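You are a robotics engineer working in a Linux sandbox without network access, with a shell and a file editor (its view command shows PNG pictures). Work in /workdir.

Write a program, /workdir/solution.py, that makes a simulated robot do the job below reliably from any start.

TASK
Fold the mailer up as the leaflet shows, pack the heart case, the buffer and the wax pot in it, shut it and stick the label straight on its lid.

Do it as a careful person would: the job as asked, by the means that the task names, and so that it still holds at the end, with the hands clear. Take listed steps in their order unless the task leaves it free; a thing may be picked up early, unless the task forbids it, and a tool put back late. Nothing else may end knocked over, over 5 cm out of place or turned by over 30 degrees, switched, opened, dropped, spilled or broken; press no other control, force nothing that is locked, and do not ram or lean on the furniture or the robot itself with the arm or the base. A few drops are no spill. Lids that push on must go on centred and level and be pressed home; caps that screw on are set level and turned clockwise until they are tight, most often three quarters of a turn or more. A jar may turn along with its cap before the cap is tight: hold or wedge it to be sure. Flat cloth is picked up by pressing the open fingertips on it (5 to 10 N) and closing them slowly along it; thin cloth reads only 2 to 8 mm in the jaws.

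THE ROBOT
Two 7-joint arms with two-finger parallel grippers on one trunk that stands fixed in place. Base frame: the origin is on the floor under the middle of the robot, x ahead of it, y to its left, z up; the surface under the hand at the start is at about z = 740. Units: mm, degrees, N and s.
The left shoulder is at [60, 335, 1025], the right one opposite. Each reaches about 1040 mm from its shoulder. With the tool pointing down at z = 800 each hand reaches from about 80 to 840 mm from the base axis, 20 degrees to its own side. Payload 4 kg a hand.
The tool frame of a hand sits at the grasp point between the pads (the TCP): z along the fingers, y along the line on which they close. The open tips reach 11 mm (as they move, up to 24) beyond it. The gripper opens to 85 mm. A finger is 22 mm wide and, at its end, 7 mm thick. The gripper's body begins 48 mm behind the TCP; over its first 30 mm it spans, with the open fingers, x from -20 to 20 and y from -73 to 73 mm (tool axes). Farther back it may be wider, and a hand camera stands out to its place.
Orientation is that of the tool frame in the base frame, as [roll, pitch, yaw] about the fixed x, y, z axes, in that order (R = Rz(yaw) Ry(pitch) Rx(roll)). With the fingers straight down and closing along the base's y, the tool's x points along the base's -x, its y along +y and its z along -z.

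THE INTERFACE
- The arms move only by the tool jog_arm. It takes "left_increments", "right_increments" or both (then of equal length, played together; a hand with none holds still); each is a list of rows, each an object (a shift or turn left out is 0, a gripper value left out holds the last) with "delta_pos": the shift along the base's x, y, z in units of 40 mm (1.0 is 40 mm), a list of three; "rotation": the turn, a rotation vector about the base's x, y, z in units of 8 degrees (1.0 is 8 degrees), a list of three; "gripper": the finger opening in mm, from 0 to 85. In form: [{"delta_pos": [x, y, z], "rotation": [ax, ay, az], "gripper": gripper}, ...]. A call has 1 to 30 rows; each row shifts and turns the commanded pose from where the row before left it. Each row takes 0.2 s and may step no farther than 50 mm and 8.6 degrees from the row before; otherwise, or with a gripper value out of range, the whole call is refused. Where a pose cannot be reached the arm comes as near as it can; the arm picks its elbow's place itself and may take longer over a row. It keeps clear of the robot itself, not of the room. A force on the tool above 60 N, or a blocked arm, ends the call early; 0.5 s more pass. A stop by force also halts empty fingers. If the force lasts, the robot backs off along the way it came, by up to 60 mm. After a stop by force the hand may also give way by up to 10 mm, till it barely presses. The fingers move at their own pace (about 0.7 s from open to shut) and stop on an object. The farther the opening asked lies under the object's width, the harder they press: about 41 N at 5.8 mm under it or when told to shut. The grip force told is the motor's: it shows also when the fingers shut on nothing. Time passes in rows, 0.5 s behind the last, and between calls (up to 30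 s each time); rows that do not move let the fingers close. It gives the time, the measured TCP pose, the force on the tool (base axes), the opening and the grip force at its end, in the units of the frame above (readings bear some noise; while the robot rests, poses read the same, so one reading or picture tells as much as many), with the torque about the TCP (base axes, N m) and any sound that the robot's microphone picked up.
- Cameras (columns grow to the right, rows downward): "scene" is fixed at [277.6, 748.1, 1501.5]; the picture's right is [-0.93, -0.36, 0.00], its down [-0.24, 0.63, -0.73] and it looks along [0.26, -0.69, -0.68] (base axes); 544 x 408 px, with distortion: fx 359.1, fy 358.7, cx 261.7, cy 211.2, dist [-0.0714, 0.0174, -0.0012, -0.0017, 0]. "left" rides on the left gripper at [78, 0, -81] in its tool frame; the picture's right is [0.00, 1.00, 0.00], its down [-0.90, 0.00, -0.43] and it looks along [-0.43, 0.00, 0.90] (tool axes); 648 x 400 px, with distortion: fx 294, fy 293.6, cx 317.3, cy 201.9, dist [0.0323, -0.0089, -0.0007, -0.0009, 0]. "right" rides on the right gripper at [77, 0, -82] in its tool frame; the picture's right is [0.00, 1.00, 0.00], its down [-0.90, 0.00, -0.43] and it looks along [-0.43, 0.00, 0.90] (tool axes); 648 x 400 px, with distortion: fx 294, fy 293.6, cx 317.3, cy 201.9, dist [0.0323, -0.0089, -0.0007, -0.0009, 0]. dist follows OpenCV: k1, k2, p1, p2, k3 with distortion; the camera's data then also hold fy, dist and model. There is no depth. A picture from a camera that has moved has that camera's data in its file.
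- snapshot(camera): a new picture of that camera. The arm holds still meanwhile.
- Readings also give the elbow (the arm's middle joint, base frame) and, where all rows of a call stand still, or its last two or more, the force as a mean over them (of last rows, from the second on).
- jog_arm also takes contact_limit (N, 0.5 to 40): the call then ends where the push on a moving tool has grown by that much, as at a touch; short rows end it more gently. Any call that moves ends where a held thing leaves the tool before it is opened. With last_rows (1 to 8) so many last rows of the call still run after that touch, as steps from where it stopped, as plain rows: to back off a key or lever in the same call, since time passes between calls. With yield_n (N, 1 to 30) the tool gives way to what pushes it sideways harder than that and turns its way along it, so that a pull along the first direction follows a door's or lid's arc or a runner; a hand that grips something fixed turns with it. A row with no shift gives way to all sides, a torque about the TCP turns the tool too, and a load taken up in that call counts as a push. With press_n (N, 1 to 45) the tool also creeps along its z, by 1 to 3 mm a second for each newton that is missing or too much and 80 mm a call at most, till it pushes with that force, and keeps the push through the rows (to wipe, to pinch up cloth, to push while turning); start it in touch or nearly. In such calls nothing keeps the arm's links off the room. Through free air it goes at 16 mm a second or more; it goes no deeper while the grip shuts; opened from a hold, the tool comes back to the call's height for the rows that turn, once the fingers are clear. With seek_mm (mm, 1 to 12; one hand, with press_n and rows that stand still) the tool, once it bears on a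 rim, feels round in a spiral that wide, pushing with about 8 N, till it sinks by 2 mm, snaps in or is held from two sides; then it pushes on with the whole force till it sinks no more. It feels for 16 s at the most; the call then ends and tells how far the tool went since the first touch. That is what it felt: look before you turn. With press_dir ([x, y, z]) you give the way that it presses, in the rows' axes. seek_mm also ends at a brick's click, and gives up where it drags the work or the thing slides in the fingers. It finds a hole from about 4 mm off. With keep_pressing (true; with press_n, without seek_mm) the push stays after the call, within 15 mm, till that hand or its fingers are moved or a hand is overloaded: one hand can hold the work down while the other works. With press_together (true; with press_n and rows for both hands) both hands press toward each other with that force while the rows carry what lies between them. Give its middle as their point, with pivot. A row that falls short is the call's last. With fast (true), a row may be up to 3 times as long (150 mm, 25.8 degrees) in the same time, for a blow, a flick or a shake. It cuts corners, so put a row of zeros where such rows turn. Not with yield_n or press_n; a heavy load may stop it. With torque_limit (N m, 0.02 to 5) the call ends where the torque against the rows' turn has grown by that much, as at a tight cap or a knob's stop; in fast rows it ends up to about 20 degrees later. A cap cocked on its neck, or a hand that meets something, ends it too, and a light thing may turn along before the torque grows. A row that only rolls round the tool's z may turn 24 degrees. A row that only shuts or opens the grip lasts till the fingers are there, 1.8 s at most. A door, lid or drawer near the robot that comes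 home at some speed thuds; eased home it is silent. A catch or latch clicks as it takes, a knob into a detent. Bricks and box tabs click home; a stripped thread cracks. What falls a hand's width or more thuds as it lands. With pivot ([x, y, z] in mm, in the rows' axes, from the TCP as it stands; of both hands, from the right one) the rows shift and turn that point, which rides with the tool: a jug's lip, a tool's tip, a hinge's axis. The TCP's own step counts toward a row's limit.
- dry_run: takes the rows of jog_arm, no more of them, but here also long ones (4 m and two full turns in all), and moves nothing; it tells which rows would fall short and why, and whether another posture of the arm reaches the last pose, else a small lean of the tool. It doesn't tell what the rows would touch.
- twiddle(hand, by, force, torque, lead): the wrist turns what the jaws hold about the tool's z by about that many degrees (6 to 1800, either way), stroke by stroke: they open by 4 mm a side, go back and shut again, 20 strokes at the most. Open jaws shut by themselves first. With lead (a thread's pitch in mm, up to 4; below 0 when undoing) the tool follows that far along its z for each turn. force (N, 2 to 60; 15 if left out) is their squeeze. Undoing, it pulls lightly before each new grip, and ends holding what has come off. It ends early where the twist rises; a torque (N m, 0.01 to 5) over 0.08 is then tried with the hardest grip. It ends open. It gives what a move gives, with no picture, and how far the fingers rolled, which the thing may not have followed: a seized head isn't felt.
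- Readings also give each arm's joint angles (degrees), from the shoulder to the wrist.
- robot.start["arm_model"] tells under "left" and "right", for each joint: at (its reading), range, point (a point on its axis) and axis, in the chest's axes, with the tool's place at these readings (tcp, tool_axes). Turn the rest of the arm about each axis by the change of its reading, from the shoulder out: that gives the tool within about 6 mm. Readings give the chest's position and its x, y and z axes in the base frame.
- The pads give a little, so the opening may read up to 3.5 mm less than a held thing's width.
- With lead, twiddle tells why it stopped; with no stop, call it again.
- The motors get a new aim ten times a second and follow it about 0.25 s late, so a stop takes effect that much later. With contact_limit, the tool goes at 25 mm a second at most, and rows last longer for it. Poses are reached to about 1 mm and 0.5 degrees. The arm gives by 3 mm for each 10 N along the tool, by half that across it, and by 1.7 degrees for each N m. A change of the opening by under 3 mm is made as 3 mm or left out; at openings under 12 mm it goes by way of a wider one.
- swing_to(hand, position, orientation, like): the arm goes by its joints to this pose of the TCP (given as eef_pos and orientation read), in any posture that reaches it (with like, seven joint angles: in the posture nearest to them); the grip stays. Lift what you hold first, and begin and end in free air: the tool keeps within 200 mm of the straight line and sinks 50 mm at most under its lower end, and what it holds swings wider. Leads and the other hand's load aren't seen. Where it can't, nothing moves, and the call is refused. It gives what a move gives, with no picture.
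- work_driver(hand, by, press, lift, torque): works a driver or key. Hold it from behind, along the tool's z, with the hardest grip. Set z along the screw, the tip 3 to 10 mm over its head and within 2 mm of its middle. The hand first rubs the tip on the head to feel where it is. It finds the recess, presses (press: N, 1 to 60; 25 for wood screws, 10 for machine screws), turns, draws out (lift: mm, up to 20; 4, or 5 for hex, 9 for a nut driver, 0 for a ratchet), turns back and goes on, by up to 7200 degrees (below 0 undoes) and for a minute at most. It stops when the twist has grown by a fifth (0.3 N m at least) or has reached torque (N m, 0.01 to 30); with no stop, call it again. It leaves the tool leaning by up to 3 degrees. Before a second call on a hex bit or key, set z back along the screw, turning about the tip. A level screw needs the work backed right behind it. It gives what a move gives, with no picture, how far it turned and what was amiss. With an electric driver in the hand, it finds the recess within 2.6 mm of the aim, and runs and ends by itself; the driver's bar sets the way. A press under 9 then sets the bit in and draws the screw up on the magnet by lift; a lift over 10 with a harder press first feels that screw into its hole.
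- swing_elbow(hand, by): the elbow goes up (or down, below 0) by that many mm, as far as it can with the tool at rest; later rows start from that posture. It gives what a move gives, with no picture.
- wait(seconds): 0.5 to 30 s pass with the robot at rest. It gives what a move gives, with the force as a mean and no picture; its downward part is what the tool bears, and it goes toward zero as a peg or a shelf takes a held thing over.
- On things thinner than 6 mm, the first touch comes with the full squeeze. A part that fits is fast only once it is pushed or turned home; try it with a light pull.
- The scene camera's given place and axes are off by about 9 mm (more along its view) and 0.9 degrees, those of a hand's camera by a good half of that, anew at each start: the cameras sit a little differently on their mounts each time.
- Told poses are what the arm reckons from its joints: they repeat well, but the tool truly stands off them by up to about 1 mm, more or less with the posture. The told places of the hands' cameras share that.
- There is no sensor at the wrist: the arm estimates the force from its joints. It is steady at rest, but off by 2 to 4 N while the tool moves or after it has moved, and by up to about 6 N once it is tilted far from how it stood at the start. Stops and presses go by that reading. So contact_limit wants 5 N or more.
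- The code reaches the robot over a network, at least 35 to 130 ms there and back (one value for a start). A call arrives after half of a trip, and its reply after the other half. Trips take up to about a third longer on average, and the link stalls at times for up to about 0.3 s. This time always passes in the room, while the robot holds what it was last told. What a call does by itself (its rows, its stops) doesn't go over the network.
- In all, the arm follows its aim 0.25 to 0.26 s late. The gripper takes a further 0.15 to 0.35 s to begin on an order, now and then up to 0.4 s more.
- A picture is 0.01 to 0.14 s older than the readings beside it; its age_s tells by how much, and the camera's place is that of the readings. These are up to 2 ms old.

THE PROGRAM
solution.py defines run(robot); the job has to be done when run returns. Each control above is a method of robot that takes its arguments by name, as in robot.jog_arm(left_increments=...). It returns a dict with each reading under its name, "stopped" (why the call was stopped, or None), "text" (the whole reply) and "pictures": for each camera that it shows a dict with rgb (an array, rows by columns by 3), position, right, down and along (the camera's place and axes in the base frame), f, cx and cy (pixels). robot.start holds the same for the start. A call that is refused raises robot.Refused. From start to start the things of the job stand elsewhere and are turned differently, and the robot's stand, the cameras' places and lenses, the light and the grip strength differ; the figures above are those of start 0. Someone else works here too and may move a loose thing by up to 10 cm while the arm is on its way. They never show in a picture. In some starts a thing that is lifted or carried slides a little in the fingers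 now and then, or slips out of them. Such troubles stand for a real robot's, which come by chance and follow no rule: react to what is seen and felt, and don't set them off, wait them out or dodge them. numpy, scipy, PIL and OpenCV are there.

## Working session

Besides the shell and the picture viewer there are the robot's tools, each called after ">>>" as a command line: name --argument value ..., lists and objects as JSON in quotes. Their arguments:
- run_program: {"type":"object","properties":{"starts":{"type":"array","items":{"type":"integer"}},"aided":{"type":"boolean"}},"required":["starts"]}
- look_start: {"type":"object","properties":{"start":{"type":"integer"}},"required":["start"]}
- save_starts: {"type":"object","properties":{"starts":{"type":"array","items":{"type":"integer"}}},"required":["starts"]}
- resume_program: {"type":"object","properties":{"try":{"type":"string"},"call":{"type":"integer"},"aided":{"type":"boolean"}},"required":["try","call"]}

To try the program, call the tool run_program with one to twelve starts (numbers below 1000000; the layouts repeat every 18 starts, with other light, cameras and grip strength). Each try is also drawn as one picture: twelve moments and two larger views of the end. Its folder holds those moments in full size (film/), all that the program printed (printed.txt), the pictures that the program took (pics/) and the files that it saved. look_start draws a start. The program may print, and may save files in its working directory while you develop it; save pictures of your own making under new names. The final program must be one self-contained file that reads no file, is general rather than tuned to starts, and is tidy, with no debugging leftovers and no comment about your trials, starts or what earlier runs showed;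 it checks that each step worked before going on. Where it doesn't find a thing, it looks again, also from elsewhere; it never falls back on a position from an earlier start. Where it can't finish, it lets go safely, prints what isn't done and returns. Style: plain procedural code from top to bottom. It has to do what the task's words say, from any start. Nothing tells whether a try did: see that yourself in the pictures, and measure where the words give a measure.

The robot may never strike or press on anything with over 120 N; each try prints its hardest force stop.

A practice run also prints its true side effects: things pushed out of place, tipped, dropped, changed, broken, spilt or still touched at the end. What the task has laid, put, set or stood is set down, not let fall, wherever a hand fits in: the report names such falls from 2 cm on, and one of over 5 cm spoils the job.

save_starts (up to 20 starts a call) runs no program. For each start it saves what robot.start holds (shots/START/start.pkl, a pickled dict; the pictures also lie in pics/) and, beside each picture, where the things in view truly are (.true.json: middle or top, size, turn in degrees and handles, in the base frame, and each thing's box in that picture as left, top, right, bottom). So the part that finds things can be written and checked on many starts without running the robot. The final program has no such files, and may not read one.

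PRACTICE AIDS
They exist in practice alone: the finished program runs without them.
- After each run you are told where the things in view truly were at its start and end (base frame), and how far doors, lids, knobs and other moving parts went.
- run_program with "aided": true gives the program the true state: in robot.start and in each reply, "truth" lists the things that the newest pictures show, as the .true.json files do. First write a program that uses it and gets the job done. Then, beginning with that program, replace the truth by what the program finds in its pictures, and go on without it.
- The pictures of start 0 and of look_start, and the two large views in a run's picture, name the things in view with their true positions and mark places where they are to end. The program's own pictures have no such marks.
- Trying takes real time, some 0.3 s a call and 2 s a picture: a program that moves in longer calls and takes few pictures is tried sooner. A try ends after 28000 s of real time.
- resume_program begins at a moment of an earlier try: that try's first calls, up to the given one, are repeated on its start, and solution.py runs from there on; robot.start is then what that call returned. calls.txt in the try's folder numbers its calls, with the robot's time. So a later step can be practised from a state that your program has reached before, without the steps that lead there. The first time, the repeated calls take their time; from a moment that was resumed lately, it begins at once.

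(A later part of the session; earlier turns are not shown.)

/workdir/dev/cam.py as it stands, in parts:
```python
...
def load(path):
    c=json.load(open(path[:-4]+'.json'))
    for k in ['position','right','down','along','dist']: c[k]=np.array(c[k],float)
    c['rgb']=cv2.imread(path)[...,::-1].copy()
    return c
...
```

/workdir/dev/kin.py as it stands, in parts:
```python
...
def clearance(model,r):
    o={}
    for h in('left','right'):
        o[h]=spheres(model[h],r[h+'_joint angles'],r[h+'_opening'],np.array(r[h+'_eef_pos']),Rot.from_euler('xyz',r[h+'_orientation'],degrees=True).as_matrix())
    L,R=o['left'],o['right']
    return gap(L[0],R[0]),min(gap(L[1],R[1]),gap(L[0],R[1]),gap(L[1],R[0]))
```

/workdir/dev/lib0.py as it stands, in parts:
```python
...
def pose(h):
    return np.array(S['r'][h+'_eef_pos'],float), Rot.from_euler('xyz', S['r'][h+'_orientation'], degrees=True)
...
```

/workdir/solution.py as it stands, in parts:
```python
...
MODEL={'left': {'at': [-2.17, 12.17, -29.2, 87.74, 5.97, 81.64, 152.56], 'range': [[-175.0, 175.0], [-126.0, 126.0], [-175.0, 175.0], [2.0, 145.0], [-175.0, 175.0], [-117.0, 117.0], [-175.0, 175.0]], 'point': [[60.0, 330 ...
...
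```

```bash
cd /workdir; grep -h -i "left the tool\|STOP\|short" runs/*/printed.txt | cut -c1-260 | sort | uniq -c | sort -rn | head -30; python - <<'E'
import pickle
st=pickle.load(open('/workdir/shots/0/start.pkl','rb')); print(st['text'][:1500])
E
```

```text
      7     stops so far: 1
      5 STOP stopped in row 1 (left hand): the force on the tool changed by as much as was asked; the commanded pose now lies on the row's line, as far along as th
      3 STOP stopped in row 1 (right hand): the held thing left the tool; the commanded pose is now the measured one
      3 STOP stopped in row 1 (left hand): the held thing left the tool; the commanded pose is now the measured one
      1 stopped in row 1 (right hand): the held thing left the tool; the commanded pose is now the measured one
      1 stopped in row 1 (right hand): the force on the tool changed by as much as was asked; the commanded pose now lies on the row's line, as far along as the tool got
      1 right hand out of reach, approached as far as the arm can: row 10 (row 10: joint 6 at its end (1 is at the shoulder); short by 13.0 mm and 8.0 degrees)
      1 right [ 420 -330  750] -> [420.0, -329.9, 764.0] [-179.8, 0.0, 179.7] stopped in row 1 (right hand): the force on the tool changed by as much as was asked; the commanded pose now lies on the row's line, as far along as the tool got [-1.0, 0.1, 2.2]
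      1 right [ 420 -330  740] -> [420.5, -330.1, 761.8] [179.9, 0.1, 180.0] stopped in row 1 (right hand): the force on the tool changed by as much as was asked; the commanded pose now lies on the row's line, as far along as the tool got [-1.7, 0.3, 2.6]
      1 right [ 420 -330  740] -> [419.8, -330.1, 751.1] [179.9, 0.0, -179.8] stopped in row 1 (right hand): the force on the tool changed by as much as was asked; the commanded pose now lies on the row's line, as far along as the tool got [0.5, 0.4, 3.0]
      1 left hand out of reach, approached as far as the arm can: row 4 (row 4: joint 4, 6 at its end (1 is at the shoulder); short by 14.0 mm and 6.0 degrees)
      1 left hand out of reach, approached as far as the arm can: row 15 (row 15: joint 2, 7 at its end (1 is at the shoulder); short by 2.0 mm and 7.0 degrees)
      1 dict_keys(['stopped', 'text', 'time_s', 'left_eef_pos', 'left_orientation', 'left_wrist_force', 'left_wrist_torque', 'left_opening', 'left_finger_force', 'left_joint angles', 'left_elbow', 'right_eef_pos', 'right_orientation', 'right_wrist_force', 'right_wrist
      1 dict_keys(['stopped', 'text', 'taken', 'truth', 'pictures'])
      1 STOP stopped in row 7 (left hand): the force on the tool passed its limit at 67 N (the readings are from after the stop); the commanded pose is now the mea
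      1 STOP stopped in row 6 (left hand): the arm was blocked (hand on something outside); the commanded pose is now the measured one
      1 STOP stopped in row 5 (left hand): the force on the tool passed its limit at 74 N (the readings are from after the stop); the commanded pose is now the mea
      1 STOP stopped in row 3 (left hand): the held thing left the tool; the commanded pose is now the measured one
      1 STOP stopped in row 2 (right hand): the force on the tool passed its limit at 60 N (the readings are from after the stop); the commanded pose is now the me
      1 STOP stopped in row 13 (left hand): the held thing left the tool; the commanded pose is now the measured one
      1 STOP stopped in row 11 (left hand): the held thing left the tool; the commanded pose is now the measured one
      1 STOP stopped in row 10 (left hand): the force on the tool passed its limit at 64 N (the readings are from after the stop); the commanded pose is now the me
      1 #99 t202 stopped: L[-23.8,24.3,65.2] g70.0 F[-1,0,4] R[-19.9,-251.0,200.2] g0.0 F[0,1,0] gap 156/145
      1 #9 t14 FELL SHORT right: L[-3.1,637.7,331.4] g85.1 F[0,0,0] R[-81.9,-85.8,120.5] g85.1 F[-2,-1,1] ROT25 gap 663/521
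      1 #61 t145 stopped: L[-7.9,92.7,33.8] g17.2 F[1,3,0] R[-11.0,-94.7,39.4] g9.7 F[0,-1,4] gap 61/120
      1 #58 t140 stopped: L[-7.6,91.7,41.9] g19.6 F[1,3,1] R[-11.6,-94.3,39.3] g9.7 F[1,-2,2] gap 60/119
      1 #55 t134 FELL SHORT right: L[33.8,90.9,37.1] g2.9 F[3,2,15] R[-37.8,-76.8,61.8] g37.2 F[14,10,40] ROT5 gap 56/82
      1 #45 t119 stopped: L[-11.1,95.3,42.5] g67.1 F[1,0,2] R[80.9,-184.9,47.3] g0.0 F[-2,1,0] gap 251/334
      1 #43 t98 stopped: L[59.4,79.0,57.4] g3.3 F[2,2,0] R[0.5,-78.5,78.8] g17.6 F[-1,4,7] gap 138/295
      1 #43 t113 stopped: L[-10.6,96.7,62.0] g59.6 F[1,0,1] R[-21.2,-100.8,23.0] g0.0 F[0,1,0] gap 170/292
time_s: 0.0
left_eef_pos: [418.7, 190.6, 1082.3]
left_orientation: [180.0, 0.0, -179.9]
left_wrist_force: [0.0, 0.0, 0.0]
left_wrist_torque: [0.0, 0.0, 0.0]
left_opening: 85.1
left_finger_force: 0.1
left_joint angles: [-2.2, 12.2, -29.2, 87.7, 6.0, 81.6, 152.6]
left_elbow: [144.9, 339.2, 1437.0]
right_eef_pos: [516.7, -171.1, 1042.2]
right_orientation: [179.9, 0.2, 180.0]
right_wrist_force: [0.0, 0.0, 0.0]
right_wrist_torque: [0.0, 0.0, 0.0]
right_opening: 85.1
right_finger_force: 0.1
right_joint angles: [-7.1, 30.8, -45.4, 74.9, 21.6, 82.7, 143.3]
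right_elbow: [268.9, -363.2, 1388.0]
chest position: [0.1, 0.0, 1025.0]
chest axes: [[1.0, 0.0004, 0.0], [-0.0004, 1.0, 0.0], [0.0, 0.0, 1.0]]
```

```bash
mkdir -p /workdir/src; cd /workdir/src; cat > 10_motion.py <<'E'
"""Fold the mailer as its leaflet shows, pack three things in it, shut it and label it.

A frame is (x, y, angle) on the table.  In the mailer's frame the origin lies under the middle
of its floor, u points to the lid, v to the left and w up.  A pose is (TCP, rotation, opening),
given in the current frame.  Units are mm and degrees.
"""
import re
from types import SimpleNamespace

import cv2
import numpy as np
from scipy.optimize import least_squares
from scipy.spatial.transform import Rotation

TABLE = 740.0
BASE = (0.0, 0.0, 0.0)
HANDS = ("left", "right")
HAND = {1: "left", -1: "right"}
SHOULDER = {"left": (60, 335, 1025), "right": (60, -335, 1025)}
DOWN = Rotation.from_matrix(np.diag([-1.0, 1.0, -1.0]))

S = SimpleNamespace()  # robot, reading, aim of each hand, frame, camera mounts


class Trouble(Exception):
    """A step has not worked."""


# ---------------------------------------------------------------- poses

def cos(angle):
    return np.cos(np.radians(angle))


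def sin(angle):
    return np.sin(np.radians(angle))


def rx(angle):
    return Rotation.from_euler("x", angle, degrees=True)


def ry(angle):
    return Rotation.from_euler("y", angle, degrees=True)


def rz(angle):
    return Rotation.from_euler("z", angle, degrees=True)


def lean(tilt, azimuth=0, roll=0, side=1):
    """A hand leaning out to its own side; the azimuth swings it towards the lid."""
    return rz(-azimuth * side) * rx(-tilt * side) * rz(roll * side)


def at(u, v, w, turn=None, g=0, y=0):
    """The pose that puts the fingertips (or a point y across them) at (u, v, w)."""
    rotation = DOWN if turn is None else turn * DOWN
    reach = np.sqrt(57 ** 2 - (g / 2 - 6) ** 2) - 32.7
    return np.array([u, v, w]) - rotation.apply([0, y, reach]), rotation, g


def jaws(pose, g):
    return pose[0], pose[1], g


def shifted(pose, shift):
    return pose[0] + shift, pose[1], pose[2]


def backed(pose, distance):
    return shifted(pose, pose[1].apply([0, 0, -distance]))


def turned(pose, pivot, turn):
    return pivot + turn.apply(pose[0] - pivot), turn * pose[1], pose[2]


def to_base(pose, frame):
    return shifted(turned(pose, np.zeros(3), rz(frame[2])), (frame[0], frame[1], TABLE))


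def to_frame(pose, frame):
    return turned(shifted(pose, (-frame[0], -frame[1], -TABLE)), np.zeros(3), rz(-frame[2]))


def placed(points, frame):
    """Points of a frame in base coordinates."""
    return rz(frame[2]).apply(points) + (frame[0], frame[1], TABLE)


def local(points, frame):
    """Base points in the coordinates of a frame."""
    return rz(-frame[2]).apply(np.subtract(points, (frame[0], frame[1], TABLE)))


# ---------------------------------------------------------------- motion

def aim(hand):
    """The commanded pose of a hand in the current frame."""
    return to_frame(S.aim[hand], S.frame)


def opening(hand):
    return S.reading[hand + "_opening"]


def measured(hand, g):
    rotation = Rotation.from_euler("xyz", S.reading[hand + "_orientation"], degrees=True)
    return np.array(S.reading[hand + "_eef_pos"], float), rotation, g


def difference(start, end):
    return end[0] - start[0], (end[1] * start[1].inv()).as_rotvec(degrees=True)


def subdivide(goals, step, turn):
    """Cut the way from the present aim through the goals into rows for both hands."""
    rows = [S.aim]
    for goal in goals:
        start = rows[-1]
        legs = {hand: difference(start[hand], goal[hand]) for hand in HANDS}
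        longest = max(max(np.linalg.norm(d) / step, np.linalg.norm(a) / turn) for d, a in legs.values())
        count = max(1, int(np.ceil(longest - 1e-6)))
        for part in np.arange(1, count + 1) / count:
            rows.append({hand: (start[hand][0] + part * d,
                                Rotation.from_rotvec(part * a, degrees=True) * start[hand][1],
                                goal[hand][2]) for hand, (d, a) in legs.items()})
    return rows[1:]


def increments(hand, rows):
    poses = [S.aim[hand]] + [row[hand] for row in rows]
    steps = [(*difference(a, b), b[2]) for a, b in zip(poses, poses[1:])]
    return [{"delta_pos": (d / 40).tolist(), "rotation": (a / 8).tolist(), "gripper": float(g)}
            for d, a, g in steps]


def move(left=None, right=None, step=45, turn=8.4, hold=0, loaded=False):
    """Lead one or both hands through poses, then stand still for some rows.

    The robot stops when card slides out of the fingers.  Folding does that on purpose, so the
    way is taken up again, unless the hand is loaded with something that it has to keep.
    """
    paths = {hand: path if isinstance(path, list) else [path]
             for hand, path in zip(HANDS, (left, right)) if path is not None}
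    goals = [{**S.aim, **{hand: to_base(path[min(k, len(path) - 1)], S.frame) for hand, path in paths.items()}}
             for k in range(max(map(len, paths.values())))]
    goals += goals[-1:] * hold
    hands, stops = list(paths), 0
    while goals:
        rows = subdivide(goals, step, turn)
        batch, goals = rows[:30], rows[30:]
        S.reading = S.robot.jog_arm(**{hand + "_increments": increments(hand, batch) for hand in hands})
        S.aim = batch[-1]
        stopped = S.reading["stopped"]
        if stopped:
            row = min(int(re.search(r"row (\d+)|$", stopped)[1] or 1), len(batch))
            S.aim = {hand: measured(hand, batch[row - 1][hand][2]) for hand in HANDS}
            hands, stops, goals = HANDS, stops + 1, rows[row - 1:]
            if loaded or stops > 3 or "left the tool" not in stopped:
                raise Trouble(stopped)
    for hand in paths:
        d, a = difference(measured(hand, 0), S.aim[hand])
        if np.linalg.norm(d) > 28 or np.linalg.norm(a) > 7:
            raise Trouble(f"the {hand} hand did not get to its place")


def grip(hand, g):
    move(**{hand: jaws(aim(hand), g)})


def pause(seconds):
    S.reading = S.robot.wait(seconds=seconds)


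def swing(hand, pose, like):
    """Go to a pose by the joints, in the posture nearest to the given one."""
    position, rotation, _ = to_base(pose, S.frame)
    S.reading = S.robot.swing_to(hand=hand, position=position.tolist(), like=like,
                                 orientation=rotation.as_euler("xyz", degrees=True).tolist())
    S.aim = {**S.aim, hand: (position, rotation, S.aim[hand][2])}
    if S.reading["stopped"]:
        S.aim = {name: measured(name, S.aim[name][2]) for name in HANDS}
        raise Trouble(S.reading["stopped"])


def begin(robot):
    S.robot, S.reading, S.frame = robot, robot.start, BASE
    S.aim = {hand: measured(hand, min(85, round(opening(hand)))) for hand in HANDS}
    S.mount = {hand: np.zeros(6) for hand in HANDS}


E
cat > /workdir/dev/tail.py <<'E'
# ================= development aids (not part of the final program)
import pickle, sys, time, base64
np.set_printoptions(suppress=True, linewidth=200)
D = SimpleNamespace(n=0, T={}, seen=[], k=0, log=open('log.txt', 'w'))
def say(*a):
    print(*a, file=D.log, flush=True)
def note(r):
    for t in r.get('truth', []) or []: D.T[t['name']] = t
    D.seen = [t['name'] for t in r.get('truth', []) or []]
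def truth_frame(name='mailer'):
    t = D.T[name]; return (t['centre'][0], t['centre'][1], (t['yaw'] + 270) % 360 - 180)
def line(kind, who, r):
    s = f"#{D.n} t{r['time_s']:.0f} {who}:"
    for h in HANDS:
        g = r[h + '_opening']; R = Rotation.from_euler('xyz', r[h + '_orientation'], degrees=True)
        tip = local(np.array(r[h + '_eef_pos']) + R.apply([0, 0, np.sqrt(57**2 - (g / 2 - 6)**2) - 32.7]), S.frame)
        s += f" {h[0].upper()}{np.round(tip, 1).tolist()} g{g:.1f} F{np.round(rz(-S.frame[2]).apply(r[h + '_wrist_force'])).astype(int).tolist()}"
    s = s.replace(', ', ',') + ' gap%.0f/%.0f' % clearance(MODEL, r)
    if 'mailer' in D.T:
        m = D.T['mailer']; short = lambda n: ''.join(w[0] for w in n.split()[1:]) if n != 'mailer lid' else 'lid'
        s += f" |{np.array(m['centre']).astype(int).tolist()}{m['yaw'] + 90:.0f}/{m.get('tilt')} ".replace(', ', ',') + ' '.join(f"{short(n)}={D.T[n]['now']:.0f}" for n in sorted(D.seen) if abs(D.T[n].get('now', 0)) > 1)
    say(s)
    say('   J', *[str(np.round(r[h + '_joint angles']).astype(int).tolist()).replace(' ', '') + str(np.round(r[h + '_elbow']).astype(int).tolist()).replace(' ', '') for h in HANDS])
    extra = [l for l in r['text'].split('\n') if l and not l.startswith(('left_', 'right_', 'chest', 'time_s', 'stops so'))]
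    if extra: say('   !!', ' | '.join(extra)[:300])
class Spy:
    def __init__(self, robot): self.robot = robot; self.start = robot.start; self.Refused = robot.Refused; note(robot.start)
    def __getattr__(self, name):
        def call(**kw):
            f = sys._getframe(1)
            while f.f_code.co_name in ('move', 'grip', 'pause', 'swing', 'look'): f = f.f_back
            r = getattr(self.robot, name)(**kw); D.n += 1; note(r)
            if name == 'snapshot':
                pic = dict(r['pictures'][kw['camera']]); pic['truth'] = r.get('truth'); pic['hand'] = kw['camera']; pic['who'] = f.f_code.co_name; pic['frame'] = S.frame; pic['mount'] = S.mount
                pic['reading'] = {k: v for k, v in S.reading.items() if k not in ('pictures', 'truth')}
                pickle.dump(pic, open(f'pic{D.n:03d}.pkl', 'wb')); say(f'#{D.n} pic', kw['camera'], f.f_code.co_name)
            elif name != 'dry_run': line(name, f.f_code.co_name, r)
            return r
        return call
def mark(tag):
    d = {k: v for k, v in vars(S).items() if k not in ('robot', 'reading', 'aim')}
    d['aim'] = {h: (p, r.as_quat(), g) for h, (p, r, g) in S.aim.items()}
    pickle.dump((D.n, d), open(f'mark_{tag}.pkl', 'wb')); say('MARK', tag, D.n)
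def restore(robot, blob):
    begin(robot)
    D.n, d = pickle.loads(base64.b64decode(blob)); vars(S).update(d)
    S.aim = {h: (p, Rotation.from_quat(q), g) for h, (p, q, g) in d['aim'].items()}
E
cat > /workdir/dev/build.py <<'E'
# build.py [body.py [mark.pkl]] -> solution.py ; no args = the final program
import sys,glob,pickle,base64
src=''.join(open(f).read() for f in sorted(glob.glob('/workdir/src/*.py')))
if len(sys.argv)>1:
    model=pickle.load(open('/workdir/shots/0/start.pkl','rb'))['arm_model']
    blob=base64.b64encode(open(sys.argv[2],'rb').read()).decode() if len(sys.argv)>2 else None
    kin=open('/workdir/dev/kin.py').read()
    src+=f"\n_k={{}}; exec({kin!r},_k); clearance=_k['clearance']\nMODEL={model!r}\nBLOB={blob!r}\n"+open('/workdir/dev/tail.py').read()+open(sys.argv[1]).read()
open('/workdir/solution.py','w').write(src)
E
cat > /workdir/dev/t1.py <<'E'
def run(robot):
    robot=Spy(robot); begin(robot)
    snap=lambda h: robot.snapshot(camera=h)
    swing('right',at(430,-330,340,g=85),[0,15,-20,90,5,75,150])
    swing('left',at(430,330,340,g=85),[0,15,-20,90,5,75,150])
    snap('left'); snap('right')
    S.frame=truth_frame()
    R=lambda: rz(-S.frame[2])
    move(left=at(60,60,280,R()*lean(25,0,90),g=85),right=at(20,-210,280,R()*rz(90),g=85))
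    snap('left'); snap('right')
    move(left=at(40,110,230,R()*ry(-20)*lean(25,0,180),g=85),right=at(-120,-130,230,R(),g=85))
    snap('left'); snap('right')
    if robot.start['left_eef_pos'][0]<419:
        S.frame=BASE
        try: move(right=at(1000,-330,300))
        except Trouble as e: say('T',e)
        move(right=at(430,-330,300))
E
cd /workdir; python dev/build.py dev/t1.py; python -c "import ast;ast.parse(open('solution.py').read())"
```

```text
(no output)
```

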